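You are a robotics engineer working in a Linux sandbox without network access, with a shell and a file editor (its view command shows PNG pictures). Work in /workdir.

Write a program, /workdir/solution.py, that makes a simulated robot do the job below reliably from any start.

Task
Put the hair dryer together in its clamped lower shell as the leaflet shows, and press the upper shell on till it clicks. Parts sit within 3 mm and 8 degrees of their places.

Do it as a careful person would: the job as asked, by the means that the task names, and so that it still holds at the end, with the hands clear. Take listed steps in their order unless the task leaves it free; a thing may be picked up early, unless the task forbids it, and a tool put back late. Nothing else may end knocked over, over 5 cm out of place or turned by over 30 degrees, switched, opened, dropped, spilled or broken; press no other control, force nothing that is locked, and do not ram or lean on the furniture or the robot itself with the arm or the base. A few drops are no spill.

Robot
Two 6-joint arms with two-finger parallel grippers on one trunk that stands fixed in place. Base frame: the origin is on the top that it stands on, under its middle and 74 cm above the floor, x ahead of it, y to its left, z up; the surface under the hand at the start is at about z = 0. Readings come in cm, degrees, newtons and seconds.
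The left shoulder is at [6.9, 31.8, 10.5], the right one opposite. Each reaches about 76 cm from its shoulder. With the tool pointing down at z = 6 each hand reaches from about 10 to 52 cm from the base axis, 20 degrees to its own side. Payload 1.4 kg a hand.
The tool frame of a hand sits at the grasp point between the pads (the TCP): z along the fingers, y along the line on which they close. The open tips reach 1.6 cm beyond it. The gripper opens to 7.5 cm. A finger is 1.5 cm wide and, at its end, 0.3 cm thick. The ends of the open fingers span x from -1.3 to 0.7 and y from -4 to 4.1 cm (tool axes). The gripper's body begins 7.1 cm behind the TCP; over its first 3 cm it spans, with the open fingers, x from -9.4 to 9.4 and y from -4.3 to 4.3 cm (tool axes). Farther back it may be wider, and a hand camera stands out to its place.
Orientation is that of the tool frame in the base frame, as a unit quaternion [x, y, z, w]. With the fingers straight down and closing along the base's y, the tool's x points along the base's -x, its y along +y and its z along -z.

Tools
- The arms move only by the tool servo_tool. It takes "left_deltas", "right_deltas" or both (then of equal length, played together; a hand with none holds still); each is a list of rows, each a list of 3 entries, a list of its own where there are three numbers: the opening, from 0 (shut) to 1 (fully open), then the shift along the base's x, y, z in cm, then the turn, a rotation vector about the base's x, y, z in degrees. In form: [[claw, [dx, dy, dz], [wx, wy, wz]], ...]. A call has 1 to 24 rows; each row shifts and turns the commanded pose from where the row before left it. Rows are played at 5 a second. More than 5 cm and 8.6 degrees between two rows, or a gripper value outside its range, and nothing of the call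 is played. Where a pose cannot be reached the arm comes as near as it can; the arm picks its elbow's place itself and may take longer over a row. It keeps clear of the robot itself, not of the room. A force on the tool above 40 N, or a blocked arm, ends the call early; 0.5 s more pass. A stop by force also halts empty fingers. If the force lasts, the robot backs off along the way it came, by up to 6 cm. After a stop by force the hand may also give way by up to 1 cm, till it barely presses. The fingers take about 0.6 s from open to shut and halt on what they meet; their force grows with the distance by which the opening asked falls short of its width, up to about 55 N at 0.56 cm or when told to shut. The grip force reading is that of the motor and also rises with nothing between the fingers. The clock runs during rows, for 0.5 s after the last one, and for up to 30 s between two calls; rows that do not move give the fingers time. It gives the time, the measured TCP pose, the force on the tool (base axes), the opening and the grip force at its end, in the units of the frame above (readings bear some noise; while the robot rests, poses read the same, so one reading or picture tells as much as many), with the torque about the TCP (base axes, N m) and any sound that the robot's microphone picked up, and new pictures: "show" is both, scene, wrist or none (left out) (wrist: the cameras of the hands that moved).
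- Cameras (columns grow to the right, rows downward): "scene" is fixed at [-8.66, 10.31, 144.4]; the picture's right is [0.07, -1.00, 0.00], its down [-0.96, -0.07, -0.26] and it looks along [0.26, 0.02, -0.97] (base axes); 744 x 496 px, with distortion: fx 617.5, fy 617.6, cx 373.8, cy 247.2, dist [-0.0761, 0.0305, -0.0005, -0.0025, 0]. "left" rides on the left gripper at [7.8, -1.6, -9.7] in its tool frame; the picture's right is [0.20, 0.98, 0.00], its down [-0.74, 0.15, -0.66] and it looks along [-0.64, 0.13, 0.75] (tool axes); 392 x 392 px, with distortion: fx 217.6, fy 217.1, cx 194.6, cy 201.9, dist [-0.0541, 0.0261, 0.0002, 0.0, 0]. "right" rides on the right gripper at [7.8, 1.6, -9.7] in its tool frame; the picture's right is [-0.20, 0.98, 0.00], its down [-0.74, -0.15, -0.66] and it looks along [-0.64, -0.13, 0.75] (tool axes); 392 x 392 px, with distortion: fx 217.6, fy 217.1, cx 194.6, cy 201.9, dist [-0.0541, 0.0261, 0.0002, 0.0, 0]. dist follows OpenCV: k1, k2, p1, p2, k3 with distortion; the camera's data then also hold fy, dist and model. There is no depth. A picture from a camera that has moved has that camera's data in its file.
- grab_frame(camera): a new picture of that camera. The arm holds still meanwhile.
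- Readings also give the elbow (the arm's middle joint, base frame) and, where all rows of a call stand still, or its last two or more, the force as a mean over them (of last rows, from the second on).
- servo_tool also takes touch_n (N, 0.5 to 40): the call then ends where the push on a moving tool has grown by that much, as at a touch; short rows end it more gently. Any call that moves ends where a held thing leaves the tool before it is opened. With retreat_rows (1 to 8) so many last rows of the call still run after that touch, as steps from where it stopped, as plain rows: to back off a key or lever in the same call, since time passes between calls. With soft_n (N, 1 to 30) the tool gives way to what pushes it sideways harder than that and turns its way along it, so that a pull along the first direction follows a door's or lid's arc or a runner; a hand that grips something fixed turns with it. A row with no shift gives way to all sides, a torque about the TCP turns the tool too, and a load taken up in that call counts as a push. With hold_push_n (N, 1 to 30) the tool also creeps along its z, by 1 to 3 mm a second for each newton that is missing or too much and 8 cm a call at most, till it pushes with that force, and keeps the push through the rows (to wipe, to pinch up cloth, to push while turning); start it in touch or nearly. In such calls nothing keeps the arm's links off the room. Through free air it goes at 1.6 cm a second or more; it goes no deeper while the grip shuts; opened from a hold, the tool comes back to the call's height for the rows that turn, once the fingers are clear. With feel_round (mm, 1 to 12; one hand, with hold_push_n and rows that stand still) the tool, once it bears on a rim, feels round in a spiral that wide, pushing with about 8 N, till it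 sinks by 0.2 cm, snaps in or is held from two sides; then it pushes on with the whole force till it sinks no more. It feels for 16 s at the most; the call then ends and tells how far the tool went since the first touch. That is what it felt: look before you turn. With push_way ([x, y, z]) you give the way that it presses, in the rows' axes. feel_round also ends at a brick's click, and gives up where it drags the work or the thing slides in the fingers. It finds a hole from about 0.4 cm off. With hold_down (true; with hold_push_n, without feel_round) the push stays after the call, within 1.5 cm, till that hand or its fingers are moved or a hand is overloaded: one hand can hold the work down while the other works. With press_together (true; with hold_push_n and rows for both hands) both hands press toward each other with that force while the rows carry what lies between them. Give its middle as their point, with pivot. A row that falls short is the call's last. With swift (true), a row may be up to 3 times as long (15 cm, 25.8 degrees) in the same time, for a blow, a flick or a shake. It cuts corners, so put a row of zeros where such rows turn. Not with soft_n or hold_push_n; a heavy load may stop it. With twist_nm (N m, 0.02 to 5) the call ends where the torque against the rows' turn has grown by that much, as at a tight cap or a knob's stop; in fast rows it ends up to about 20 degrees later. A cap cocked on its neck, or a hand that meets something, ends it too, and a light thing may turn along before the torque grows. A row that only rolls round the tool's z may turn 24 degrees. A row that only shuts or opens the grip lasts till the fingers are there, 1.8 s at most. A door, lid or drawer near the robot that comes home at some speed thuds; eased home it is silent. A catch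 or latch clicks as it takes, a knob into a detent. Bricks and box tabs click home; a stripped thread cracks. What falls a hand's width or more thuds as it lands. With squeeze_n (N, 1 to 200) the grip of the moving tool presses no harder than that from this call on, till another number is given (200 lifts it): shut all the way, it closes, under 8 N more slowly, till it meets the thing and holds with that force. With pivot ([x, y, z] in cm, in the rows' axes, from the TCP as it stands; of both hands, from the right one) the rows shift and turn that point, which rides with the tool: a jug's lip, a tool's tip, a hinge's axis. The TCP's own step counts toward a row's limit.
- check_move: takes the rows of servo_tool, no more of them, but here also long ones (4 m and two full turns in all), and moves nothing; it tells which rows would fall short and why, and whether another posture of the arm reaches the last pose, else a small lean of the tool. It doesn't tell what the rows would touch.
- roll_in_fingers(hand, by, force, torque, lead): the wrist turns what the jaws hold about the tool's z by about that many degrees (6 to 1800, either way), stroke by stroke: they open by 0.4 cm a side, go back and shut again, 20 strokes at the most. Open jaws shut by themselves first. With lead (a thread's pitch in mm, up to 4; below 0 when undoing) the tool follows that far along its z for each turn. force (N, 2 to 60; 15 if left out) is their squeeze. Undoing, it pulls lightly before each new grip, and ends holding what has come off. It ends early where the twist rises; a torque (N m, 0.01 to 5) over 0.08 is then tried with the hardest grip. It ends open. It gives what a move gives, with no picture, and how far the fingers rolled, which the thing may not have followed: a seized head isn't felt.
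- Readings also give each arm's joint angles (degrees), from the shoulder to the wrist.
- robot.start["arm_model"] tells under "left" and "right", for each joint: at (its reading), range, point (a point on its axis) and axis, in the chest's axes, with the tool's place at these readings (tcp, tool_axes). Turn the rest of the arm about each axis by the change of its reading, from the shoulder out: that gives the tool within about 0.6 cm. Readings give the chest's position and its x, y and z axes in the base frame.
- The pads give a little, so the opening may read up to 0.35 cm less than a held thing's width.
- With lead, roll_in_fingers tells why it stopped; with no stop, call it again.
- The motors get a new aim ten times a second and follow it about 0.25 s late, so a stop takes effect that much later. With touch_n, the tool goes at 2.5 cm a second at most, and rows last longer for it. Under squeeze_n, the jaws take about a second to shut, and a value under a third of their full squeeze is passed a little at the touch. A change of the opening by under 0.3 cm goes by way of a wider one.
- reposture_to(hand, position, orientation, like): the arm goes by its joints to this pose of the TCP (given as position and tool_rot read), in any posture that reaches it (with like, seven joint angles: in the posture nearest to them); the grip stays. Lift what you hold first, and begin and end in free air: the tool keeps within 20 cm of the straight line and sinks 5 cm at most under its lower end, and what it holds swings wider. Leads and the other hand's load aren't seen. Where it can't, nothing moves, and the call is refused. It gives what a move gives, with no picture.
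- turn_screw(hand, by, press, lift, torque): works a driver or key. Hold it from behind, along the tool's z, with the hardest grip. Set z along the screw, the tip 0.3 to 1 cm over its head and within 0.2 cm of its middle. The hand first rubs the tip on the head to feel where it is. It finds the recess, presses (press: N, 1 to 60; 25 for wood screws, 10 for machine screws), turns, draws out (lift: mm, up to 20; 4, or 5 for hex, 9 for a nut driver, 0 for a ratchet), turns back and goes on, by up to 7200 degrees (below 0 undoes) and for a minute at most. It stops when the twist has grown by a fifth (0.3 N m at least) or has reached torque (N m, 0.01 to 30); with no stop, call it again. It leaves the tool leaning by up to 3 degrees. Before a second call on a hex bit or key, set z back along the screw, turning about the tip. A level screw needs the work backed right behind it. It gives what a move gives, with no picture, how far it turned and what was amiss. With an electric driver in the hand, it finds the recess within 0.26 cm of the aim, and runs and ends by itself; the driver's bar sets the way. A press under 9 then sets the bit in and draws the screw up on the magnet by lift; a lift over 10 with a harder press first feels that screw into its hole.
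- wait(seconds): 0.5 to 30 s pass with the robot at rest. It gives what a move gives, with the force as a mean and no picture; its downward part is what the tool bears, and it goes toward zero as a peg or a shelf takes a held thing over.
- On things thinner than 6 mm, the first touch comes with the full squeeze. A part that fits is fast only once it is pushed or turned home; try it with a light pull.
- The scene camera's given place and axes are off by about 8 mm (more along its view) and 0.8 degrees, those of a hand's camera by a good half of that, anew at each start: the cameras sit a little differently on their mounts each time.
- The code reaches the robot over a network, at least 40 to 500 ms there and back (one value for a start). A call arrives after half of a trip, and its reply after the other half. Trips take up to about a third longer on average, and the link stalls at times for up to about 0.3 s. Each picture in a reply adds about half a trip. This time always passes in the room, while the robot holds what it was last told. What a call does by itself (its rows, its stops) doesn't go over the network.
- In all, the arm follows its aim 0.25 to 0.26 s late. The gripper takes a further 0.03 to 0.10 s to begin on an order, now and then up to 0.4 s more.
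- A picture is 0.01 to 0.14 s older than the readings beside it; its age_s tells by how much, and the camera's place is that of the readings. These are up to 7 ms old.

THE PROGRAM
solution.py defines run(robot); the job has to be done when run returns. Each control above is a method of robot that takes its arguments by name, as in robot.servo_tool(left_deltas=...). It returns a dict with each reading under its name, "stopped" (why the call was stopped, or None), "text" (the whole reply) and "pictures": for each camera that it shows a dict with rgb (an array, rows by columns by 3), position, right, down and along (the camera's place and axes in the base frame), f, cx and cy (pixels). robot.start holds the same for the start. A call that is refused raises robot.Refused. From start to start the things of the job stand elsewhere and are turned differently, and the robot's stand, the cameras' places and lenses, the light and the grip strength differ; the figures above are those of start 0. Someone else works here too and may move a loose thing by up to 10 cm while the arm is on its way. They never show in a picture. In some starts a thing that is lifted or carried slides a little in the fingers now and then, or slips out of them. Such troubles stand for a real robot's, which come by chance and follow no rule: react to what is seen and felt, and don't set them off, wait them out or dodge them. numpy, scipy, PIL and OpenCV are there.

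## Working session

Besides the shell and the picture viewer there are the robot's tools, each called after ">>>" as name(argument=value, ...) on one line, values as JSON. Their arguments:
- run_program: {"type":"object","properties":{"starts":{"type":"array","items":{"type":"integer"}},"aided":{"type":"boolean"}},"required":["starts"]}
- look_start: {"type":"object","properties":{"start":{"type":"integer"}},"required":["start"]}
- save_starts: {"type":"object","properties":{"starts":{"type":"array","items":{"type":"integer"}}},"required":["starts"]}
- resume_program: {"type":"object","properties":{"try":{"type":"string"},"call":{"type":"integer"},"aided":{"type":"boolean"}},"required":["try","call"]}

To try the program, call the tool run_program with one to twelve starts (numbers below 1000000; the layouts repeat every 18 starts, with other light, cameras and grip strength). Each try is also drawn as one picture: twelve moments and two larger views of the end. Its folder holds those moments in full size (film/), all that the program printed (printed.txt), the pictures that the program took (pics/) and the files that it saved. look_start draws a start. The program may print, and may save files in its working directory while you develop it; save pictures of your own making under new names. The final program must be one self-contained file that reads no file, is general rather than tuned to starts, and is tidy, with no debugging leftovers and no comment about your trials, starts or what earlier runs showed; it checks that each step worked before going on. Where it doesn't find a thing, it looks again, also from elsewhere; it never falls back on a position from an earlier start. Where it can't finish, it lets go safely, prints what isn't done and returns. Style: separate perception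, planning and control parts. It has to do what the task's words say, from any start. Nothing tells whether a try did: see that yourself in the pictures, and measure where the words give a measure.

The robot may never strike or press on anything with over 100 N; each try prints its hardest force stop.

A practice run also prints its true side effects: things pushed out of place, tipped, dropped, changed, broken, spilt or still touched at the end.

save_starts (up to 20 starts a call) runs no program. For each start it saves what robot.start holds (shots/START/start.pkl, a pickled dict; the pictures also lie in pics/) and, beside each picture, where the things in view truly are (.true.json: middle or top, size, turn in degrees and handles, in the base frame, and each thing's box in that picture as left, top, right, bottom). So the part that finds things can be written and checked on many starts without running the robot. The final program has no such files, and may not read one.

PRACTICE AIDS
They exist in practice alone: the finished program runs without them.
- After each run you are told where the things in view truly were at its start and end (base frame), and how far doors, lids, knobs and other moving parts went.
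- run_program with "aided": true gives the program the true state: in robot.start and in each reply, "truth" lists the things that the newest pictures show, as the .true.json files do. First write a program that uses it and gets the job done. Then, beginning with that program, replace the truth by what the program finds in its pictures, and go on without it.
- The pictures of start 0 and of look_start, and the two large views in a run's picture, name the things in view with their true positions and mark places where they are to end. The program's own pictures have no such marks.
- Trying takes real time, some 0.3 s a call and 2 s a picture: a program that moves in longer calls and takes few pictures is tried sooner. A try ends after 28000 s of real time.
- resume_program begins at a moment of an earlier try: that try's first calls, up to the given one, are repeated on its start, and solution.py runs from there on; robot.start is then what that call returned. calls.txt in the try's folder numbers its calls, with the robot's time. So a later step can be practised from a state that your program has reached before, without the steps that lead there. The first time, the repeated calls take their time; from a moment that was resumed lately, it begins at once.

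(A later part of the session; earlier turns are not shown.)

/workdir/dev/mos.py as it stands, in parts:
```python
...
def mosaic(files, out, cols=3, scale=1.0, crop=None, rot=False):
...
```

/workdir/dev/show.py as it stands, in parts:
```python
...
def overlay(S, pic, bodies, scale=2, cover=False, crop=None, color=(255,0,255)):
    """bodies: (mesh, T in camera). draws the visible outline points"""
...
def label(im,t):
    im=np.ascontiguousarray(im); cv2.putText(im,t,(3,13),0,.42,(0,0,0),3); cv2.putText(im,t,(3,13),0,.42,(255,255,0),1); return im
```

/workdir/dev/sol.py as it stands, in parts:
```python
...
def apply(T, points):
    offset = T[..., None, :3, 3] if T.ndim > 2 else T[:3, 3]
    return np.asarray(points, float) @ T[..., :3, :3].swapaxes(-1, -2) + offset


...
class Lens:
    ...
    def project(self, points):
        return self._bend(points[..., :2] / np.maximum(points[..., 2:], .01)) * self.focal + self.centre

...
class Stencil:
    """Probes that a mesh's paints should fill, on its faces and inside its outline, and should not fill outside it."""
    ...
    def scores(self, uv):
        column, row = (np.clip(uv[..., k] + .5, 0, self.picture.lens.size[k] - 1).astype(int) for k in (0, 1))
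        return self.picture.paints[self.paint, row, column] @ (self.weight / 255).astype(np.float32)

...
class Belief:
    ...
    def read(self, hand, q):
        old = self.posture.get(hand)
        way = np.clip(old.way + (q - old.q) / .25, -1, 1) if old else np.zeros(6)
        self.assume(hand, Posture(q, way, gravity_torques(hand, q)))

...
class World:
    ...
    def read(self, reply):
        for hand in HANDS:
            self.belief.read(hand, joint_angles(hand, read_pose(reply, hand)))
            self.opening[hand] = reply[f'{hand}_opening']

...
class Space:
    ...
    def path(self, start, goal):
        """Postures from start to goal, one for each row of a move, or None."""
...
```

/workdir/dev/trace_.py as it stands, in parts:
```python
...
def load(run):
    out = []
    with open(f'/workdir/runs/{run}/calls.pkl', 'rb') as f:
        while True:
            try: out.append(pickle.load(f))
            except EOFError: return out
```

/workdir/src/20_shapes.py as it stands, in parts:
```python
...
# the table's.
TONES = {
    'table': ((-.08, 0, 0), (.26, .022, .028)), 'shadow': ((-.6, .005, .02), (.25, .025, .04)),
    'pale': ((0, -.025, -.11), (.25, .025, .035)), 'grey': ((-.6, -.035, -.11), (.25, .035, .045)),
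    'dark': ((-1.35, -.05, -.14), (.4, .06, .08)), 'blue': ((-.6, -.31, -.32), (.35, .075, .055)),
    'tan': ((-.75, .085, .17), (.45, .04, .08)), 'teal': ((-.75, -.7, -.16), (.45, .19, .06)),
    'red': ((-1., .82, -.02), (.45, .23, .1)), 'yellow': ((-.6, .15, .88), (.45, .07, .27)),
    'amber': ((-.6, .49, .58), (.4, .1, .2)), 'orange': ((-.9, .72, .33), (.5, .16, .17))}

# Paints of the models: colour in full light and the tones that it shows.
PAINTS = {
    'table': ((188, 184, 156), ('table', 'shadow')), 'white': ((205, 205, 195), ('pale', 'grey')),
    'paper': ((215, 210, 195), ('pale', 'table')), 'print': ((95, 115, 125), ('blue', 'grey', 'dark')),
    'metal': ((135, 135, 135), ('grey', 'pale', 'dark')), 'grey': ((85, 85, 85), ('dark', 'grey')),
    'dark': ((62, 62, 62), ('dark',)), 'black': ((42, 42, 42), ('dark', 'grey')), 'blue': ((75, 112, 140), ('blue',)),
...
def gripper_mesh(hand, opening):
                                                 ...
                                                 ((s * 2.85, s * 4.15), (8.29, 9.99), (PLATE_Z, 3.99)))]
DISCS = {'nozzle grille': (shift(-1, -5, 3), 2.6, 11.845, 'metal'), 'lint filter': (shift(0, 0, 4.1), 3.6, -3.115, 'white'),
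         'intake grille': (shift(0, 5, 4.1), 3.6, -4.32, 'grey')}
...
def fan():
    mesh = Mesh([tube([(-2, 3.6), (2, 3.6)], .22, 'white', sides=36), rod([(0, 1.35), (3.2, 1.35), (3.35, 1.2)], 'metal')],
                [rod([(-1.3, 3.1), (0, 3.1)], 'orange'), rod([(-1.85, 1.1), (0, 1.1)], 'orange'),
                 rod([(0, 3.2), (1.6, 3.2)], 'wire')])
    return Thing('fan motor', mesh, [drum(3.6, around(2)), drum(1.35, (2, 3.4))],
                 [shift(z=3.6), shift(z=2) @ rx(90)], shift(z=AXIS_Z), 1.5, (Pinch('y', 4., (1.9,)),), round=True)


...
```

```bash
cd /workdir && cat src/60_arm.py src/70_job.py; cat dev/drivers.py dev/trace_.py dev/replay.py dev/show.py build.sh
```

```text
# ======================================================================================================================
# Control: one arm
# ======================================================================================================================

class Setback(Exception):
    """A step did not work out. The job goes on from how things stand."""


def line(start, goal, step):
    """Poses along a straight line, without its start."""
    move = difference(start, goal)
    count = int(max(length(move[:3]) / step, length(move[3:]) / (3 * step))) + 1
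    return list(stepped(start, np.outer(np.arange(1, count + 1) / count, move)))


class Arm:
    """Moves a hand to true poses. The bias is what the command needs on top to overcome sag and friction."""
    BIAS_LIMIT = np.array([1., 1., 1.4, 3., 3., 3.])

    def __init__(self, robot, world, hand):
        self.robot, self.world, self.hand = robot, world, hand
        self.command, self.bias = read_pose(robot.start, hand), np.zeros(6)
        self.claw, self.reply = min(world.opening[hand] / FULL_OPENING, 1.), robot.start

    @property
    def tool(self):
        return self.world.belief.tool(self.hand)

    def command_for(self, T):
        q = self.world.belief.readings_for(self.hand, T)
        if joint_room(q) < -2:
            raise Setback(f'the {self.hand} hand cannot reach there')
        return stepped(tool_pose(self.hand, q), self.bias)

    def send(self, commands, **options):
        """Play commanded poses. Steps that are too long for one row are split."""
        poses = [self.command]
        for command in commands:
            move = difference(poses[-1], command)
            poses += line(poses[-1], command, 2.5) if length(move[:3]) > 4.8 or length(move[3:]) > 8.4 else [command]
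        for first in range(0, len(poses) - 1, 24):
            part = np.array(poses[first:first + 25])
            rows = [[self.claw, step[:3].tolist(), step[3:].tolist()] for step in difference(part[:-1], part[1:])]
            self.reply = self.robot.servo_tool(**{f'{self.hand}_deltas': rows}, show='none', **options)
            self.world.read(self.reply)
            self.command = part[-1]
            if self.reply['stopped'] or 'out of reach' in self.reply['text']:
                self.command, self.bias = read_pose(self.reply, self.hand), np.zeros(6)
                raise Setback(self.reply['stopped'] or f'the {self.hand} hand fell short')

    def set_opening(self, opening, **options):
        self.claw = float(np.clip(opening / FULL_OPENING, 0, 1))
        self.send([self.command] * 2, **options)

    def look(self):
        return self.world.picture(self.hand, self.robot.grab_frame(camera=self.hand)['pictures'][self.hand])

    def travel(self, q, opening=None):
        """Go to a posture by a clear path. An empty hand takes on a new opening on the way."""
        widest = max(self.world.opening[self.hand], opening or 0)
        path = Space(self.world, self.hand, widest).path(self.world.belief.joints(self.hand), q)
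        if path is None:
            raise Setback(f'no clear path for the {self.hand} hand')
        if opening is not None:
            self.claw = min(opening / FULL_OPENING, 1.)
        commands = []
        for T in tool_pose(self.hand, path[1:]):
            self.bias *= .8
            commands.append(self.command_for(T))
        self.send(commands + commands[-1:])

    def glide(self, goal, step=.7):
        """Go to a pose in a straight line."""
        self.send([self.command_for(T) for T in line(self.tool, goal, step)])

    def correct(self, goal, axes=1.):
        """Add to the bias from what is missing to the goal."""
        self.bias = np.clip(self.bias + .6 * axes * difference(self.tool, goal), -self.BIAS_LIMIT, self.BIAS_LIMIT)

    def settle(self, goal, sideways, upward=.15, turn=1., tries=8):
        """Go to a pose and work off the remaining error."""
        self.glide(goal)
        for _ in range(tries):
            error = difference(self.tool, goal)
            if length(error[:2]) < sideways and abs(error[2]) < upward and length(error[3:]) < turn:
                break
            self.correct(goal)
            self.send([self.command_for(goal)])


# ======================================================================================================================
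# Control: the job
# ======================================================================================================================

class Assembly:
    def __init__(self, robot):
        self.robot, self.world = robot, World(robot.start)
        self.arms = {hand: Arm(robot, self.world, hand) for hand in HANDS}

    # ---- looking

    def park(self, hand):
        if abs(self.world.belief.joints(hand) - PARK).max() > 5:
            self.arms[hand].travel(PARK)

    def arm(self, hand):
        """An arm to work with, once the other is out of its way."""
        self.park(other_hand(hand))
        return self.arms[hand]

    def scene(self):
        return self.world.picture('scene', self.robot.grab_frame(camera='scene')['pictures']['scene'])

    def prepare(self):
        """Raise the arms and find how the cameras sit on the hands."""
        world = self.world
        world.survey.append(world.picture('scene', self.robot.start['pictures']['scene']))
        world.map_room()
        for hand in HANDS:
            world.calibrate(world.picture(hand, self.robot.start['pictures'][hand]))
        for hand in HANDS:
            self.park(hand)
        world.survey.append(self.scene())
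        self.study_survey()

    def study_survey(self):
        for thing in (LOWER_SHELL, RACK, LEAFLET):
            if thing not in self.world.known:
                self.world.locate_fixed(thing)
        self.world.map_room()

    def survey(self, count=4):
        world = self.world
        for hand in HANDS:
            for k, q in enumerate(survey_views(world, hand, count)):
                self.arm(hand).travel(q, (5., 2.6)[k % 2])
                picture = self.arms[hand].look()
                world.calibrate(picture)
                world.survey.append(picture)
                if LOWER_SHELL in world.known:
                    world.track(picture, LOWER_SHELL)
        self.study_survey()
import numpy as np
def survey(S, tap, arg):
    """survey, then close views of the small parts from the truth"""
    job = S.Assembly(tap); w = job.world
    job.prepare(); print('known', [t.name for t in w.known], tap.n)
    def cheat():
        if S.LEAFLET not in w.known and S.LOWER_SHELL in w.known:
            w.put(S.LEAFLET, S.upright(w.pose(S.LOWER_SHELL), 0) @ S.shift(10, -2, 0), [2, 2, .1, .1, .1, 5]); print('assumed leaflet')
    cheat(); job.survey(); print('known', [t.name for t in w.known], tap.n); cheat()
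    names = {'upper shell': 'upper dryer shell'}
    for part in S.PARTS:
        t = tap.truth.get(names.get(part.name, part.name))
        if t is None or part.name in ('nozzle grille', 'intake grille'): continue
        c, avoid = np.array(t['centre'], float), []
        for k in range(2 if part.name in arg else 1):
            views = [(v[0], h, v[1]) for h in S.HANDS if (v := S.close_view(w, h, c, part.mesh.radius, avoid=avoid))]
            if not views: print('no view', part.name); break
            cost, h, q = min(views, key=lambda v: v[0])
            try: job.arm(h).travel(q, 7.5)
            except S.Setback as e: print('setback', e); continue
            pic = job.arms[h].look(); avoid.append(pic.pose[:3, 3]); print('VIEW', tap.n, h, part.name, round(cost, 2), q.round())
"""dev wrapper: logs calls, pictures and world snapshots; drivers"""
import pickle, time, copy, os, traceback, numpy as np, sys
np.set_printoptions(precision=2, suppress=True, linewidth=190)
class Tap:
    def __init__(s, robot):
        s._r, s.start, s.Refused, s.n, s.f, s.truth, s.last = robot, robot.start, robot.Refused, 0, open('calls.pkl', 'wb'), {}, robot.start
        s.note('start', {}, robot.start)
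    def note(s, name, kw, r):
        for t in r.get('truth', []): s.truth[t['name']] = t
        pickle.dump((name, kw, r), s.f); s.f.flush(); s.last = r
    def __getattr__(s, name):
        def call(**kw):
            r = getattr(s._r, name)(**kw); s.n += 1; s.note(name, kw, r)
            if r.get('stopped'): print('   [%d] STOPPED' % s.n, r['stopped'])
            for k in r:
                if 'sound' in k or 'heard' in k: print('   [%d] SOUND' % s.n, k, r[k])
            return r
        return call
def drive(S, robot, name, arg):
    import importlib, drivers
    tap = Tap(robot); t = time.process_time()
    try: getattr(drivers, name)(S, tap, arg)
    except Exception: traceback.print_exc(file=sys.stdout)
    import resource
    print('calls', tap.n, 'cpu %.0f s' % (time.process_time() - t), 'robot time', tap.last.get('t'), 'MB', resource.getrusage(0).ru_maxrss // 1024)
def load(run):
    out = []
    with open(f'/workdir/runs/{run}/calls.pkl', 'rb') as f:
        while True:
            try: out.append(pickle.load(f))
            except EOFError: return out
import sys,re; sys.path.insert(0,'/workdir/dev')
import sol as S, numpy as np, trace_
from mos import mosaic
from show import *
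np.set_printoptions(precision=2, suppress=True, linewidth=190)
NAMES={'upper shell':'upper dryer shell'}
PART={p.name:p for p in S.PARTS}
def yaw(T): return np.degrees(np.arctan2(T[1,0]-T[0,1],T[0,0]+T[1,1]))
def replay(run):
    """world, survey pictures, close views {call: (part name, picture)}, truth"""
    C=trace_.load(run); w=S.World(C[0][2]); truth={}
    tags={int(m[1]):m[2] for m in re.finditer(r'VIEW (\d+) \w+ (.*?) \d\.\d',open(f'/workdir/runs/{run}/printed.txt').read())}
    views={}
    for n,(name,kw,r) in enumerate(C):
        for t in r.get('truth',[]): truth[t['name']]=t
        if 'left_position' in r: w.read(r)
        for cam,p in r.get('pictures',{}).items():
            pic=w.picture(cam,p); pic.n=n
            if n in tags: views[n]=(tags[n],pic); continue
            if cam!='scene': pic.ok=w.calibrate(pic)
            if cam=='scene' or n: w.survey.append(pic)
    return w,views,truth
import numpy as np, cv2
def overlay(S, pic, bodies, scale=2, cover=False, crop=None, color=(255,0,255)):
    """bodies: (mesh, T in camera). draws the visible outline points"""
    im=cv2.resize(pic.raw,None,fx=scale,fy=scale,interpolation=cv2.INTER_CUBIC)
    if cover:
        m=cv2.resize(np.isfinite(pic.cover).astype(np.uint8),None,fx=scale,fy=scale,interpolation=cv2.INTER_NEAREST)
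        cs,_=cv2.findContours(m,cv2.RETR_LIST,cv2.CHAIN_APPROX_NONE); cv2.drawContours(im,cs,-1,(0,255,0),1)
    for k,(mesh,T) in enumerate(bodies):
        try: o=S.Outline(pic,mesh,T,[b for j,b in enumerate(bodies) if j!=k],1.1,3000)
        except ValueError: continue
        if len(o.points):
            uv=((o.place(T)[0]+.5)*scale-.5).round().astype(int); ok=(uv>=0).all(1)&(uv<np.array(im.shape[1::-1])).all(1)
            im[uv[ok,1],uv[ok,0]]=color
    if crop is not None:
        c,r=crop; c=(np.array(c)*scale).astype(int); r=int(r*scale); im=np.pad(im,((r,r),(r,r),(0,0))); c=np.clip(c,0,np.array(im.shape[1::-1])-2*r); im=im[c[1]:c[1]+2*r,c[0]:c[0]+2*r]
    return np.ascontiguousarray(im)
def label(im,t):
    im=np.ascontiguousarray(im); cv2.putText(im,t,(3,13),0,.42,(0,0,0),3); cv2.putText(im,t,(3,13),0,.42,(255,255,0),1); return im
#!/bin/bash
# ./build.sh [driver]: concatenates src into dev/sol.py; solution.py is the plain program, or a dev wrapper around it
cd /workdir && cat src/*.py > dev/sol.py
if [ -z "$1" ]; then cp dev/sol.py solution.py; else
 n=sol_$(date +%H%M%S); mkdir -p dev/v; cp dev/sol.py dev/v/$n.py
 printf "import sys; sys.path[:0] = ['/workdir/dev', '/workdir/dev/v']\nimport $n as S, trace_\ndef run(robot): trace_.drive(S, robot, '$1', ${2:-None})\n" > solution.py
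fi
```

View /workdir/start0/pics/000_scene.png

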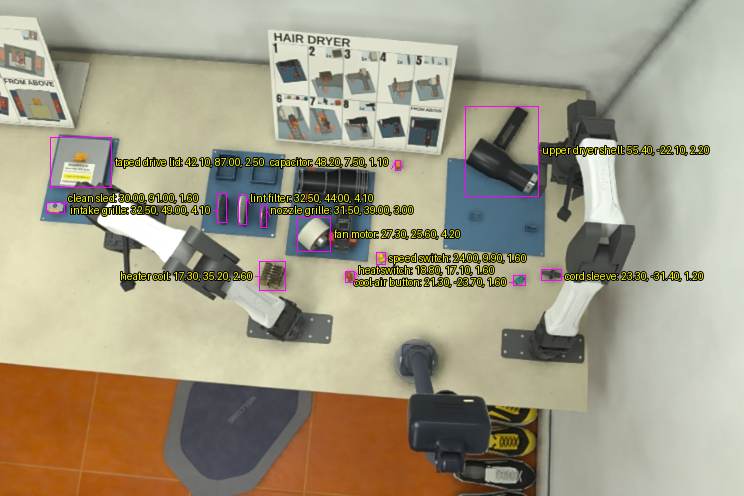

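```bash
cd /workdir && cat tmp/fake.py tmp/s1.py tmp/s4.py tmp/collect.py tmp/t0.py dev/mos.py; ls runs tmp; pkill -f "free" ; python tmp/t0.py | head -40
```

```text
# kinematic stand-in robot, to test the planning code without the simulator
import sys,pickle,json,glob; sys.path.insert(0,'/workdir/dev')
import sol as S, numpy as np
from scipy.spatial.transform import Rotation
def truth(s):
    d={}
    for s2 in (s%18+18,s):
      for f in glob.glob(f'/workdir/shots/{s2}/pics/*.true.json'):
        j=json.load(open(f))
        for t in (j if isinstance(j,list) else j.get('things',j)): d[t['name']]=t
    return d
class Fake:
    Refused=ValueError
    def __init__(s,n):
        s.start=pickle.load(open(f'/workdir/shots/{n}/start.pkl','rb')); s.start['truth']=list(truth(n).values()); s.state={k:v for k,v in s.start.items() if k!='pictures'}; s.state.update(stopped=None,text=''); s.rows=0
    def servo_tool(s,**kw):
        for h in S.HANDS:
            T=S.read_pose(s.state,h)
            for c,p,w in kw.get(h+'_deltas',[]):
                assert np.linalg.norm(p)<=5 and np.linalg.norm(w)<=8.6
                T=S.stepped(T,p+w); s.state[h+'_opening']=7.5*c; s.rows+=1
                assert S.joint_room(S.joint_angles(h,T))>-1
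            s.state[h+'_position']=T[:3,3]; s.state[h+'_tool_rot']=Rotation.from_matrix(T[:3,:3]).as_quat()
        return dict(s.state)
    def grab_frame(s,camera): return {'pictures':{camera:s.start['pictures'][camera]}}
if __name__=='__main__':
    import trace_,os; os.chdir('/workdir/tmp')
    for n in sys.argv[1:]:
        r=Fake(int(n)); trace_.drive(S,r,'survey',('heat switch',)); print('rows',r.rows)
import sys,time,pickle,json,glob; sys.path.insert(0,'dev')
import sol as S
from sol import *
from mos import mosaic
from show import *
np.set_printoptions(precision=2, suppress=True, linewidth=170)
def truth(s):
    d={}
    for f in glob.glob(f'shots/{s}/pics/*.true.json'):
        j=json.load(open(f))
        for t in (j if isinstance(j,list) else j.get('things',j)): d[t['name']]=t
    return d
ims=[]
for s in map(int,sys.argv[1:]):
    st=pickle.load(open(f'shots/{s}/start.pkl','rb')); w=World(st); d=truth(s); t=time.time()
    pic=w.picture('scene',st['pictures']['scene']); w.survey.append(pic); out=''
    for th in (LOWER_SHELL,RACK,LEAFLET):
        w.locate_fixed(th)
        if th in w.known:
            T=w.pose(th); f=w.track(pic,th); out+=' %s %s y%.0f q%.2f/%.2f'%(th.name[:5],T[:2,3],np.degrees(np.arctan2(T[1,0],T[0,0])),f.colours if f else 0,f.edges if f else 0)
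        else: out+=' %s -'%th.name
    w.map_room()
    print(s,out,'true rack',d['lint filter']['centre'][:2],'%.1fs'%(time.time()-t),pic.table)
    im=overlay(S,pic,w.bodies(pic),1,True)
    c=TopView.CELLS[abs(w.wall_distance(TopView.CELLS))<.3]; uv=pic.lens.project(apply(inv(pic.pose),np.insert(c,2,0,-1))).astype(int); uv=uv[pic.lens.inside(uv)]; im[uv[:,1],uv[:,0]]=(255,0,0)
    ims.append(label(im,str(s)))
mosaic(ims,'tmp/a.png',cols=3,scale=.9)
import sys,time; sys.path.insert(0,'dev')
from replay import *
want=sys.argv[1].split(','); ims=[]
for s in sys.argv[2:]:
    w,views,truth=replay(f'008_start{s}'); w.locate_fixed(S.LOWER_SHELL)
    for p in w.survey: w.track(p,S.LOWER_SHELL)
    w.map_room()
    for n,(name,pic) in views.items():
        if not any(x in name for x in want): continue
        part=PART[name]; t=truth[NAMES.get(name,name)]; t0=time.time()
        c=w.candidates(part,w.top_view([pic]),np.array(t['centre']))
        if not c: print(s,n,name,'no candidate'); ims.append(label(cv2.resize(pic.raw,(240,240)),f'{s} {n}')); continue
        xy=S.apply(c[0],part.mesh.middle)[:2]; t1=time.time()
        g=w.identify(pic,part,xy,part.rests[:1])
        if not g: print(s,n,name,'no fit'); continue
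        q,T,f=g[0]; per=180 if part.reversible else 360
        dy=lambda T:(yaw(T)-t['yaw']-90+per/2)%per-per/2
        print(s,n,pic.camera,name,'err',S.apply(T,part.mesh.middle)-t['centre'],'col %.2f edge %.2f n %d'%(f.colours,f.edges,f.size),' '.join('%.0f:%.2f'%(dy(T),q) for q,T,_ in g),'%.1f+%.1fs'%(t1-t0,time.time()-t1))
        P=S.apply(f.T,part.mesh.middle); r=pic.lens.focal[0]*part.mesh.radius/P[2]*1.25; sc=int(np.ceil(130/r))
        ims.append(label(cv2.resize(overlay(S,pic,[(part.mesh,f.T)],sc,crop=(pic.lens.project(P),r)),(240,240),interpolation=cv2.INTER_AREA),f'{s} {n}'))
mosaic(ims,'tmp/a.png',cols=8)
import sys,time,pickle; sys.path.insert(0,'dev')
from replay import *
out={}
for s in (0,3,5,8,9,11,13,15):
    w,views,truth=replay(f'008_start{s}'); w.locate_fixed(S.LOWER_SHELL)
    for p in w.survey: w.track(p,S.LOWER_SHELL)
    for th,name in [(p,NAMES.get(p.name,p.name)) for p in S.PARTS]+[(S.RACK,'lint filter'),(S.LEAFLET,'leaflet')]:
        if name not in truth: continue
        t=truth[name]; R=S.rz(t['yaw']+90); T=S.shift(*(t['centre']-S.apply(R,th.mesh.middle)))@R
        if th is S.RACK: T=S.shift(*t['centre'][:2])@R
        if th is S.LEAFLET: T=S.shift(*t['centre'][:2])@R@S.shift(-9.65)
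        w.put(th,T,[.1,.1,.05,.5,.5,1] if th is not S.LEAFLET else [.3,.3,.05,.2,.2,1])
    pics=w.survey+[p for _,p in views.values()]
    for rep in range(2):
      for p in pics:
        for th in [S.RACK,S.UPPER_SHELL]+S.PARTS[5:10]+S.PARTS[:5]+[S.LOWER_SHELL,S.LEAFLET]:
            if th not in w.known or rep==0 and th in S.PARTS[:5]+[S.LEAFLET]: continue
            with w.at(p):
                rel=w.relation(p,th); T,sp=w.belief.predict(rel); P=S.apply(T,S.thinned(th.mesh.points,50))
                if p.shows(P).mean()<.3: continue
                f=w.fit(p,th,T,sp)
                if rep==0:
                    if f and f.quality>.65 and f.size>30: w.belief.absorb(rel,f.T,f.information,f.pull)
                elif f and f.size>15:
                    oth=[(next((x.name for x in w.known if x.mesh is m),('grip',p.camera,7.5)),X) if m is not p.gripper else (m,X) for m,X in w.beside(p,th,T)]
                    out.setdefault(th.name,[]).append((s,p,T,sp,f,oth))
    for p in pics: p.__dict__.pop('paints',None); p.cover=p.cover.astype(np.float16)
for k,v in out.items(): print(k,len(v),'col',np.percentile([x[4].colours for x in v],[10,50,90]),'edge',np.percentile([x[4].edges for x in v],[10,50,90]))
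pickle.dump(out,open('tmp/fits.pkl','wb'))
import json,glob,sys
def truth(s):
    d={}
    for f in glob.glob(f'shots/{s}/pics/*.true.json'):
        j=json.load(open(f))
        for t in (j if isinstance(j,list) else j.get('things',j)): d[t['name']]=t
    return d
names=['nozzle grille','heater coil','fan motor','cool-air button','heat switch','speed switch','capacitor','cord sleeve','upper dryer shell','leaflet']
for s in list(range(24))+[27]:
    d=truth(s)
    print(s,' | '.join('%s %s y%d t%d'%(n[:4],','.join('%.0f'%v for v in d[n]['centre'][:2]),d[n]['yaw'],d[n].get('tilt',0)) if n in d else n[:4]+' -' for n in names))
import sys
from PIL import Image, ImageDraw
def mosaic(files, out, cols=3, scale=1.0, crop=None, rot=False):
    ims=[]
    for f in files:
        im=Image.open(f).convert('RGB') if isinstance(f,str) else Image.fromarray(f)
        if crop: im=im.crop(crop)
        if rot: im=im.rotate(180)
        im=im.resize((int(im.width*scale),int(im.height*scale)),Image.BICUBIC)
        if isinstance(f,str): ImageDraw.Draw(im).text((3,3),f.split('/')[-1],fill=(255,255,0))
        ims.append(im)
    w=max(i.width for i in ims); h=max(i.height for i in ims)
    W=Image.new('RGB',(w*cols,h*((len(ims)+cols-1)//cols)))
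    for i,im in enumerate(ims): W.paste(im,((i%cols)*w,(i//cols)*h))
    W.save(out)
runs:
002_start1
003_start4
004_start10
005_start2
005_start3
007_start23
007_start4
008_start0
008_start11
008_start13
008_start15
008_start3
008_start5
008_start8
008_start9

tmp:
B_004_start10.pkl
B_005_start2.pkl
B_005_start3.pkl
a.png
b.png
c1.py
c2.py
c3.py
c4.py
c5.py
c6.py
calls.pkl
collect.py
e1.py
e2.py
fake.py
fits.pkl
fix3.pkl
g1.py
g2.py
g3.py
grip.pkl
j1.py
j2.py
k.py
l1.py
leaf.png
mem.log
p1.py
p2.py
s1.py
s2.py
s3.py
s4.py
t0.py
tones.pkl
tones.py
w.png
x0.npy
0 nozz 32,39 y-90 t0 | heat 17,35 y167 t0 | fan  27,26 y53 t0 | cool 21,-24 y-49 t0 | heat 19,17 y27 t0 | spee 24,10 y33 t0 | capa 48,8 y-162 t0 | cord 23,-31 y174 t0 | uppe 55,-22 y62 t1 | leaf -
1 nozz 32,39 y-90 t0 | heat 16,38 y138 t0 | fan  29,27 y-23 t0 | cool 43,5 y-141 t0 | heat 18,14 y125 t0 | spee 36,2 y19 t0 | capa 39,9 y-75 t0 | cord 28,-32 y-160 t0 | uppe 55,-26 y99 t0 | leaf -
2 nozz 26,34 y-90 t0 | heat 34,51 y93 t4 | fan  15,18 y154 t0 | cool 29,2 y125 t0 | heat 38,1 y-99 t0 | spee 8,-2 y-122 t0 | capa 25,-26 y141 t0 | cord 12,-13 y119 t0 | uppe 46,-29 y92 t0 | leaf 54,15 y-96 t0
3 nozz 32,29 y-90 t0 | heat 59,39 y-152 t0 | fan  35,48 y-72 t0 | cool 41,1 y32 t0 | heat 15,-42 y168 t0 | spee 55,-14 y51 t0 | capa 45,-7 y-20 t0 | cord 41,-45 y-86 t0 | uppe 40,-26 y-90 t0 | leaf 60,11 y-91 t0
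4 nozz 32,39 y-90 t0 | heat 44,62 y-125 t0 | fan  24,56 y-176 t0 | cool 8,8 y179 t0 | heat 19,1 y45 t0 | spee 56,-16 y-6 t0 | capa 41,3 y-29 t0 | cord 33,-33 y-83 t0 | uppe 40,-16 y-90 t0 | leaf -
5 nozz 32,39 y-90 t0 | heat 21,58 y-60 t0 | fan  59,55 y96 t0 | cool 28,7 y131 t0 | heat 28,-31 y138 t11 | spee 41,10 y-124 t0 | capa 31,26 y-91 t0 | cord 15,-17 y-29 t0 | uppe 41,-17 y-89 t0 | leaf -
6 nozz 32,39 y-90 t0 | heat 33,27 y177 t0 | fan  45,57 y40 t0 | cool 32,-36 y-142 t0 | heat 18,22 y-144 t0 | spee 28,-34 y-160 t0 | capa 38,8 y-71 t0 | cord 16,-29 y107 t0 | uppe 52,-19 y-4 t2 | leaf -
7 nozz 26,34 y-90 t0 | heat 24,24 y8 t0 | fan  26,55 y-74 t0 | cool 17,2 y151 t0 | heat 26,-38 y-163 t0 | spee 20,-12 y179 t0 | capa 43,-35 y-82 t0 | cord 35,2 y-66 t0 | uppe 49,-19 y-95 t1 | leaf 56,16 y-88 t0
8 nozz 32,39 y-90 t0 | heat 58,52 y-144 t0 | fan  16,24 y-25 t0 | cool 19,5 y-31 t0 | heat 49,8 y-74 t0 | spee - | capa 28,-33 y134 t0 | cord 24,-14 y134 t0 | uppe 49,-22 y15 t0 | leaf -
9 nozz 21,2 y0 t0 | heat 16,23 y65 t0 | fan  23,-13 y96 t0 | cool 59,-17 y-42 t0 | heat 45,-15 y-133 t0 | spee 55,0 y4 t0 | capa 62,10 y115 t0 | cord 56,18 y39 t0 | uppe 85,15 y136 t0 | leaf 43,34 y-3 t0
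10 nozz 26,44 y-90 t0 | heat 12,47 y-170 t0 | fan  30,64 y-117 t0 | cool 20,16 y132 t0 | heat 24,4 y63 t0 | spee 41,9 y62 t0 | capa 32,-24 y-20 t0 | cord 17,-20 y153 t0 | uppe 55,-13 y99 t1 | leaf 58,23 y-91 t0
11 nozz 26,44 y-90 t0 | heat 21,63 y-4 t0 | fan  32,68 y-96 t0 | cool 33,5 y65 t0 | heat 37,5 y8 t0 | spee 45,28 y-129 t0 | capa 32,-17 y-101 t0 | cord 32,10 y-153 t0 | uppe 51,-12 y-74 t1 | leaf -
12 nozz 32,39 y-90 t0 | heat 56,49 y-82 t0 | fan  44,51 y-90 t0 | cool 34,8 y-17 t0 | heat 40,9 y33 t0 | spee 44,5 y-107 t0 | capa 18,12 y-29 t0 | cord 18,-15 y160 t0 | uppe 50,-18 y-3 t2 | leaf -
13 nozz 26,29 y-90 t0 | heat 28,15 y124 t0 | fan  17,44 y-65 t0 | cool 17,-22 y71 t0 | heat 16,-1 y173 t0 | spee 16,-27 y-41 t0 | capa 41,-38 y94 t0 | cord 16,-35 y-141 t0 | uppe 35,-26 y-90 t0 | leaf 56,19 y-94 t0
14 nozz 32,39 y-90 t0 | heat 31,34 y-63 t11 | fan  47,62 y-112 t0 | cool 37,2 y-44 t0 | heat 22,-26 y-40 t0 | spee 48,-1 y-2 t0 | capa 39,10 y148 t0 | cord 42,-36 y63 t0 | uppe 53,-20 y79 t0 | leaf -
15 nozz 32,39 y-90 t0 | heat 50,18 y64 t66 | fan  26,59 y-161 t0 | cool 17,-8 y38 t0 | heat 45,-14 y-101 t0 | spee - | capa 26,-16 y-69 t0 | cord 25,3 y-118 t0 | uppe 51,-29 y94 t0 | leaf 62,17 y-90 t0
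16 nozz 26,34 y-90 t0 | heat 24,24 y-132 t0 | fan  16,49 y1 t0 | cool 19,-28 y151 t0 | heat 23,3 y-21 t0 | spee - | capa 41,5 y-28 t0 | cord - | uppe 35,-20 y-90 t0 | leaf 57,12 y-87 t0
17 nozz 32,39 y-90 t0 | heat 47,5 y-129 t0 | fan  27,27 y-107 t0 | cool - | heat 35,8 y-57 t0 | spee 16,4 y124 t0 | capa - | cord 23,-21 y148 t0 | uppe 57,-24 y-34 t0 | leaf 63,18 y-90 t0
18 nozz 32,39 y-90 t0 | heat 17,35 y167 t0 | fan  27,26 y53 t0 | cool 21,-24 y-49 t0 | heat 19,17 y27 t0 | spee 24,10 y33 t0 | capa 48,8 y-162 t0 | cord - | uppe 55,-22 y62 t1 | leaf -
19 nozz 32,39 y-90 t0 | heat 16,38 y138 t0 | fan  29,27 y-23 t0 | cool - | heat 18,14 y125 t0 | spee 36,2 y19 t0 | capa - | cord 28,-32 y-160 t0 | uppe 55,-26 y99 t0 | leaf -
20 nozz 26,34 y-90 t0 | heat 34,51 y93 t4 | fan  15,18 y154 t0 | cool - | heat - | spee 8,-2 y-122 t0 | capa 25,-26 y141 t0 | cord 12,-13 y119 t0 | uppe 46,-29 y92 t0 | leaf 54,15 y-96 t0
21 nozz 32,29 y-90 t0 | heat 59,39 y-152 t0 | fan  35,48 y-72 t0 | cool 41,1 y32 t0 | heat 15,-42 y168 t0 | spee 55,-14 y51 t0 | capa 45,-7 y-20 t0 | cord 41,-45 y-86 t0 | uppe 40,-26 y-90 t0 | leaf 60,11 y-91 t0
22 nozz 32,39 y-90 t0 | heat 44,62 y-125 t0 | fan  24,56 y-176 t0 | cool 8,8 y179 t0 | heat 19,1 y45 t0 | spee 56,-16 y-6 t0 | capa - | cord 33,-33 y-83 t0 | uppe 40,-16 y-90 t0 | leaf -
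23 nozz 32,39 y-90 t0 | heat 21,58 y-60 t0 | fan  59,55 y96 t0 | cool 28,7 y131 t0 | heat 28,-31 y138 t11 | spee 41,10 y-124 t0 | capa 31,26 y-91 t0 | cord 15,-17 y-29 t0 | uppe 41,-17 y-89 t0 | leaf -
27 nozz 21,2 y0 t0 | heat 16,23 y65 t0 | fan  23,-13 y96 t0 | cool 59,-17 y-42 t0 | heat 45,-15 y-133 t0 | spee 55,0 y4 t0 | capa 62,10 y115 t0 | cord 56,18 y39 t0 | uppe 85,15 y136 t0 | leaf 43,34 y-3 t0pkill: killing pid 6 failed: Operation not permitted
pkill: killing pid 38 failed: Operation not permitted
pkill: killing pid 2669 failed: Operation not permitted
pkill: killing pid 2829 failed: Operation not permitted
```

```bash
cd /workdir && id -un; ps -u $(id -u) -o pid,etime,cmd | cut -c1-150; ls -l tmp/mem.log; sleep 12; ls -l tmp/mem.log
```

```text
agent
  PID     ELAPSED CMD
  445    01:22:13 bash /dev/fd/3
 2938       00:12 sleep 20
 2965       00:00 bash /dev/fd/3
 2966       00:00 bash /dev/fd/3
 2969       00:00 ps -u 1000 -o pid,etime,cmd
 2970       00:00 cut -c1-150
-rw-r--r-- 1 agent agent 4698 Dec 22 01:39 tmp/mem.log
-rw-r--r-- 1 agent agent 4698 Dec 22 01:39 tmp/mem.log
```

```bash
cd /workdir && kill 445; sleep 1; ps -u $(id -u) -o pid,etime,cmd | cut -c1-100; cat tmp/tones.py | head -40; python - <<'E'
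import sys; sys.path.insert(0,'dev')
import trace_
C=trace_.load('008_start9'); 
for t in C[0][2]['truth']: print(t)
print([k for k in C[3][2]])
print(C[3][2]['text'][:1500])
E
```

```text
Bash has exited with returncode 1.
```

View /workdir/shots/9/pics/000_scene.png

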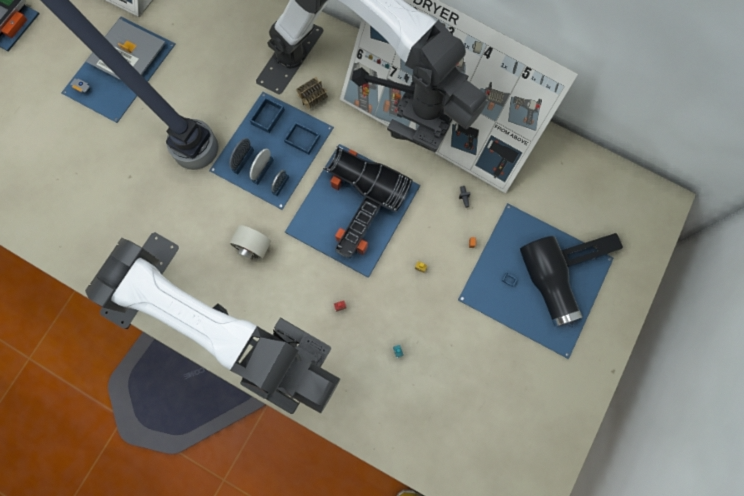

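```bash

```

```text
(no output)
```

```bash
cd /workdir && ps -u $(id -u) -o pid,ppid,etime,cmd | cut -c1-100; wc -l tmp/mem.log; sleep 25; wc -l tmp/mem.log; ls src
```

```text
  PID  PPID     ELAPSED CMD
 3017  3016       00:04 bash /dev/fd/3
 3026  3017       00:00 bash /dev/fd/3
 3027  3026       00:00 bash /dev/fd/3
 3029  3027       00:00 ps -u 1000 -o pid,ppid,etime,cmd
 3030  3027       00:00 cut -c1-100
58 tmp/mem.log
58 tmp/mem.log
10_geometry.py
20_shapes.py
30_vision.py
40_world.py
50_planning.py
60_arm.py
70_job.py
```

```bash
cd /workdir && python - <<'E'
import sys; sys.path.insert(0,'dev')
import trace_
C=trace_.load('008_start9'); 
for t in C[0][2]['truth']: print(t)
print([k for k in C[3][2]])
print(C[3][2]['text'][:1500])
E
cat tmp/tones.py
```

```text
{'name': 'nozzle grille', 'centre': [21.0, 1.5, 3.0], 'size': [0.4, 5.2, 5.2], 'yaw': 0.0, 'tilt': 0, 'foot_top_z': [0.4, 5.6]}
{'name': 'lint filter', 'centre': [16.0, 2.5, 4.1], 'size': [0.4, 7.2, 7.2], 'yaw': 0.0, 'tilt': 0, 'foot_top_z': [0.5, 7.7]}
{'name': 'intake grille', 'centre': [11.0, 2.5, 4.1], 'size': [0.4, 7.2, 7.2], 'yaw': 0.0, 'tilt': 0, 'foot_top_z': [0.5, 7.7]}
{'name': 'heater coil', 'centre': [16.4, 22.8, 2.6], 'size': [5.4, 5.2, 5.2], 'yaw': 65.0, 'tilt': 0, 'foot_top_z': [0.0, 5.2]}
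{'name': 'fan motor', 'centre': [23.1, -13.4, 3.6], 'size': [5.4, 7.2, 7.2], 'yaw': 96.0, 'tilt': 0, 'foot_top_z': [0.0, 7.2]}
{'name': 'cool-air button', 'centre': [59.3, -17.2, 1.6], 'size': [2.2, 1.4, 3.1], 'yaw': -42.0, 'tilt': 0, 'foot_top_z': [0.0, 3.1]}
{'name': 'heat switch', 'centre': [44.9, -14.9, 1.6], 'size': [2.2, 1.4, 3.1], 'yaw': -133.0, 'tilt': 0, 'foot_top_z': [0.0, 3.1]}
{'name': 'speed switch', 'centre': [55.3, 0.0, 1.6], 'size': [2.2, 1.4, 3.1], 'yaw': 4.0, 'tilt': 0, 'foot_top_z': [0.0, 3.1]}
{'name': 'capacitor', 'centre': [62.3, 9.7, 1.1], 'size': [1.8, 1.1, 2.1], 'yaw': 115.0, 'tilt': 0, 'foot_top_z': [0.0, 2.1]}
{'name': 'cord sleeve', 'centre': [56.5, 17.9, 1.2], 'size': [2.2, 4.6, 2.4], 'yaw': 39.0, 'tilt': 0, 'foot_top_z': [0.0, 2.4]}
{'name': 'upper dryer shell', 'centre': [84.9, 15.0, 2.2], 'size': [17.4, 20.5, 3.9], 'yaw': 136.0, 'tilt': 0, 'foot_top_z': [0.3, 4.2]}
{'name': 'leaflet', 'centre': [43.3, 33.8, 13.3], 'size': [42.0, 19.3, 26.5], 'yaw': -3.0, 'tilt': 0, 'foot_top_z': [0.0, 26.5]}
['stopped', 'text', 'taken', 'truth', 'pictures']
taken
import sys,pickle; sys.path.insert(0,'dev')
from replay import *
F=pickle.load(open('tmp/fits.pkl','rb')); TH={t.name:t for t in S.PARTS+[S.RACK,S.LEAFLET,S.LOWER_SHELL]}
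names=list(S.PAINTS); acc={}
def others(oth): return [(TH[m].mesh if isinstance(m,str) else m,X) for m,X in oth]
for name,L in F.items():
    for s,p,T,sp,f,oth in L:
        if (s==15 and p.camera=='left') or f.edges<.4: continue
        mesh=TH[name].mesh; uv=p.lens.project(S.apply(f.T,mesh.vertices)); lo=np.clip(uv.min(0)-8,0,p.lens.size-1).astype(int); hi=np.clip(uv.max(0)+8,0,p.lens.size-1).astype(int)
        st=max(1,int((hi-lo).max()/70)); xs,ys=np.arange(lo[0],hi[0],st),np.arange(lo[1],hi[1],st)
        if len(xs)<5 or len(ys)<5: continue
        g=S.grid(xs,ys); rays=p.lens.rays(g); d,o,pa,li=S.cast(rays,[(mesh,f.T)]+others(oth),p.pose[2,:3])
        lab=np.where(o==0,pa,np.where(o<0,0,99)).reshape(len(xs),len(ys)).astype(np.uint8); k=np.ones((3,3),np.uint8)
        ok=((cv2.erode(lab,k)==cv2.dilate(lab,k))).ravel()&np.isinf(p.cover[g[:,1].astype(int),g[:,0].astype(int)]); lab=lab.ravel()
        t=S.tone_of(cv2.GaussianBlur(p.raw.astype(np.float32),(0,0),.6))[g[:,1].astype(int),g[:,0].astype(int)]-p.table
        for a in np.unique(lab[ok]):
            if a!=99 and (a or name in('fan motor','heater coil')):
                x=t[ok&(lab==a)]
                if a==0: x=x[abs(x[:,1])<.1]
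                if len(x): acc.setdefault((names[a],name),[]).append(S.thinned(x,100))
for k in sorted(acc):
    x=np.concatenate(acc[k]); q=np.percentile(x,[16,50,84],axis=0); print('%-8s %-16s'%k,len(x),'median',q[1].round(3),'sd',((q[2]-q[0])/2).round(3)); 
pickle.dump(acc,open('tmp/tones.pkl','wb'))
im=np.zeros((500,1000,3),np.uint8)
for k,c in ((('table','fan motor'),(255,255,0)),(('white','fan motor'),(255,0,255)),(('paper','leaflet'),(0,255,255))):
    x=S.thinned(np.concatenate(acc[k]),5000)
    for j,(a,b,sa,sb) in enumerate(((1,2,2000,1200),(0,2,200,1200))):
        u=np.clip(x[:,a]*sa+250+50*j,0,499).astype(int)+500*j; v=np.clip(200-x[:,b]*sb,0,499).astype(int); im[v,u]=c
im[200]=90; im[320]=60; im[:,250]=im[:,800]=90
cv2.imwrite('tmp/a.png',cv2.resize(im,None,fx=1.4,fy=1.4,interpolation=0)[...,::-1])
```

```bash
cd /workdir && python - <<'E'
import re
s=open('src/20_shapes.py').read()
a=s.index("TONES = {"); b=s.index("# Paints of the models")
s=s[:a]+"""TONES = {
    'table': ((-.1, 0, 0), (.26, .016, .019)), 'shadow': ((-.6, .005, .02), (.25, .025, .04)),
    'cream': ((0, -.02, -.055), (.25, .015, .02)), 'pale': ((.05, -.03, -.105), (.25, .022, .025)),
    'grey': ((-.6, -.055, -.125), (.28, .035, .04)), 'dark': ((-1.35, -.06, -.155), (.4, .06, .08)),
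    'blue': ((-.62, -.31, -.325), (.35, .07, .05)), 'tan': ((-.82, .085, .16), (.42, .04, .075)),
    'teal': ((-.72, -.7, -.155), (.42, .21, .06)), 'red': ((-.95, .81, -.02), (.42, .23, .09)),
    'yellow': ((-.6, .145, .87), (.42, .06, .3)), 'amber': ((-.68, .49, .59), (.4, .09, .19)),
    'orange': ((-1., .68, .32), (.5, .16, .16))}

"""+s[b:]
s=s.replace("""    'table': ((188, 184, 156), ('table', 'shadow')), 'white': ((205, 205, 195), ('pale', 'grey')),
    'paper': ((215, 210, 195), ('pale', 'table')), 'print': ((95, 115, 125), ('blue', 'grey', 'dark')),
""","""    'table': ((188, 184, 156), ('table', 'shadow')), 'cream': ((205, 203, 182), ('cream', 'pale')),
    'felt': ((170, 172, 165), ('pale', 'grey', 'cream')),
    'paper': ((215, 215, 200), ('pale',)), 'print': ((95, 115, 125), ('blue', 'grey', 'dark', 'orange', 'amber', 'tan')),
""")
s=s.replace("-3.115, 'white')","-3.115, 'felt')").replace(".22, 'white'",".22, 'cream'")
open('src/20_shapes.py','w').write(s)
E
cat src/*.py > dev/sol.py
cat > tmp/q1.py <<'E'
import sys,pickle; sys.path.insert(0,'dev')
from replay import *
F=pickle.load(open('tmp/fits.pkl','rb')); TH={t.name:t for t in S.PARTS+[S.RACK,S.LEAFLET,S.LOWER_SHELL]}
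def others(oth,p): return [(TH[m].mesh if isinstance(m,str) else S.gripper_mesh(p.camera,5.),X) for m,X in oth if isinstance(m,str)]
for name,L in F.items():
    c=[]
    for s,p,T,sp,f,oth in L:
        st=S.Stencil(p,TH[name].mesh,f.T,others(oth,p))
        if st.size: c.append((f.colours,st.scores(st.uv),f.edges))
    print(name,len(c),np.percentile(c,[10,50,90],axis=0).T.round(2).tolist())
E
python tmp/q1.py
```

```text
rack 75 [[0.67, 0.83, 0.91], [0.4, 0.75, 0.87], [0.54, 0.69, 0.83]]
upper shell 94 [[0.78, 0.86, 0.93], [0.7, 0.83, 0.91], [0.67, 0.79, 0.9]]
heat switch 61 [[0.64, 0.75, 0.83], [0.63, 0.77, 0.86], [0.56, 0.74, 0.89]]
speed switch 66 [[0.51, 0.77, 0.88], [0.59, 0.81, 0.91], [0.71, 0.83, 0.94]]
cord sleeve 57 [[0.68, 0.83, 0.94], [0.62, 0.79, 0.94], [0.74, 0.9, 0.96]]
heater coil 69 [[0.36, 0.53, 0.72], [0.34, 0.5, 0.71], [0.3, 0.47, 0.61]]
fan motor 61 [[0.19, 0.43, 0.57], [0.15, 0.48, 0.69], [0.21, 0.6, 0.76]]
lint filter 52 [[0.74, 0.88, 0.97], [0.69, 0.87, 0.97], [0.7, 0.92, 0.99]]
intake grille 50 [[0.63, 0.86, 0.94], [0.61, 0.82, 0.95], [0.46, 0.75, 0.95]]
lower shell 86 [[0.77, 0.84, 0.89], [0.58, 0.82, 0.88], [0.61, 0.72, 0.81]]
leaflet 89 [[0.57, 0.66, 0.78], [0.29, 0.49, 0.66], [0.38, 0.52, 0.68]]
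nozzle grille 52 [[0.45, 0.67, 0.86], [0.46, 0.66, 0.84], [0.58, 0.87, 0.96]]
cool-air button 58 [[0.66, 0.86, 0.93], [0.69, 0.89, 0.95], [0.65, 0.81, 0.92]]
capacitor 49 [[0.49, 0.65, 0.78], [0.46, 0.59, 0.73], [0.84, 0.93, 0.99]]
```

```bash
cd /workdir && python tmp/collect.py && cat > tmp/q2.py <<'E'
import sys,pickle; sys.path.insert(0,'dev')
from replay import *
F=pickle.load(open('tmp/fits.pkl','rb')); TH={t.name:t for t in S.PARTS+[S.RACK,S.LEAFLET,S.LOWER_SHELL]}
name=sys.argv[1]; part=TH[name]; n=int(sys.argv[2]) if len(sys.argv)>2 else 12
L=sorted(F[name],key=lambda x:-x[4].size)[:n]; ims=[]
for s,p,T,sp,f,oth in L:
    P=S.apply(f.T,part.mesh.middle); r=p.lens.focal[0]*part.mesh.radius/P[2]*1.05; sc=int(np.ceil(170/r))
    for b in ([],[(part.mesh,f.T)]):
        ims.append(label(cv2.resize(overlay(S,p,b,sc,crop=(p.lens.project(P),r)),(320,320),interpolation=cv2.INTER_AREA),f'{s} {p.n} {f.colours:.2f} {f.edges:.2f}'))
mosaic(ims,'tmp/a.png',cols=6)
E
rm -f tmp/a.png; python tmp/q2.py 'fan motor'
```

```text
rack 75 col [0.67 0.83 0.91] edge [0.56 0.69 0.83]
upper shell 94 col [0.78 0.87 0.93] edge [0.68 0.79 0.9 ]
heat switch 61 col [0.63 0.77 0.86] edge [0.57 0.74 0.9 ]
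speed switch 66 col [0.59 0.81 0.91] edge [0.73 0.83 0.94]
cord sleeve 56 col [0.65 0.82 0.94] edge [0.79 0.9  0.95]
heater coil 69 col [0.37 0.54 0.73] edge [0.31 0.47 0.6 ]
fan motor 61 col [0.23 0.51 0.7 ] edge [0.24 0.61 0.76]
lint filter 52 col [0.68 0.88 0.97] edge [0.67 0.91 0.99]
intake grille 50 col [0.6  0.86 0.95] edge [0.44 0.74 0.95]
lower shell 86 col [0.76 0.84 0.89] edge [0.6  0.72 0.81]
leaflet 89 col [0.5  0.62 0.73] edge [0.38 0.52 0.68]
nozzle grille 52 col [0.44 0.66 0.85] edge [0.56 0.87 0.96]
cool-air button 58 col [0.7  0.88 0.95] edge [0.67 0.81 0.92]
capacitor 49 col [0.46 0.59 0.75] edge [0.84 0.93 0.98]
```

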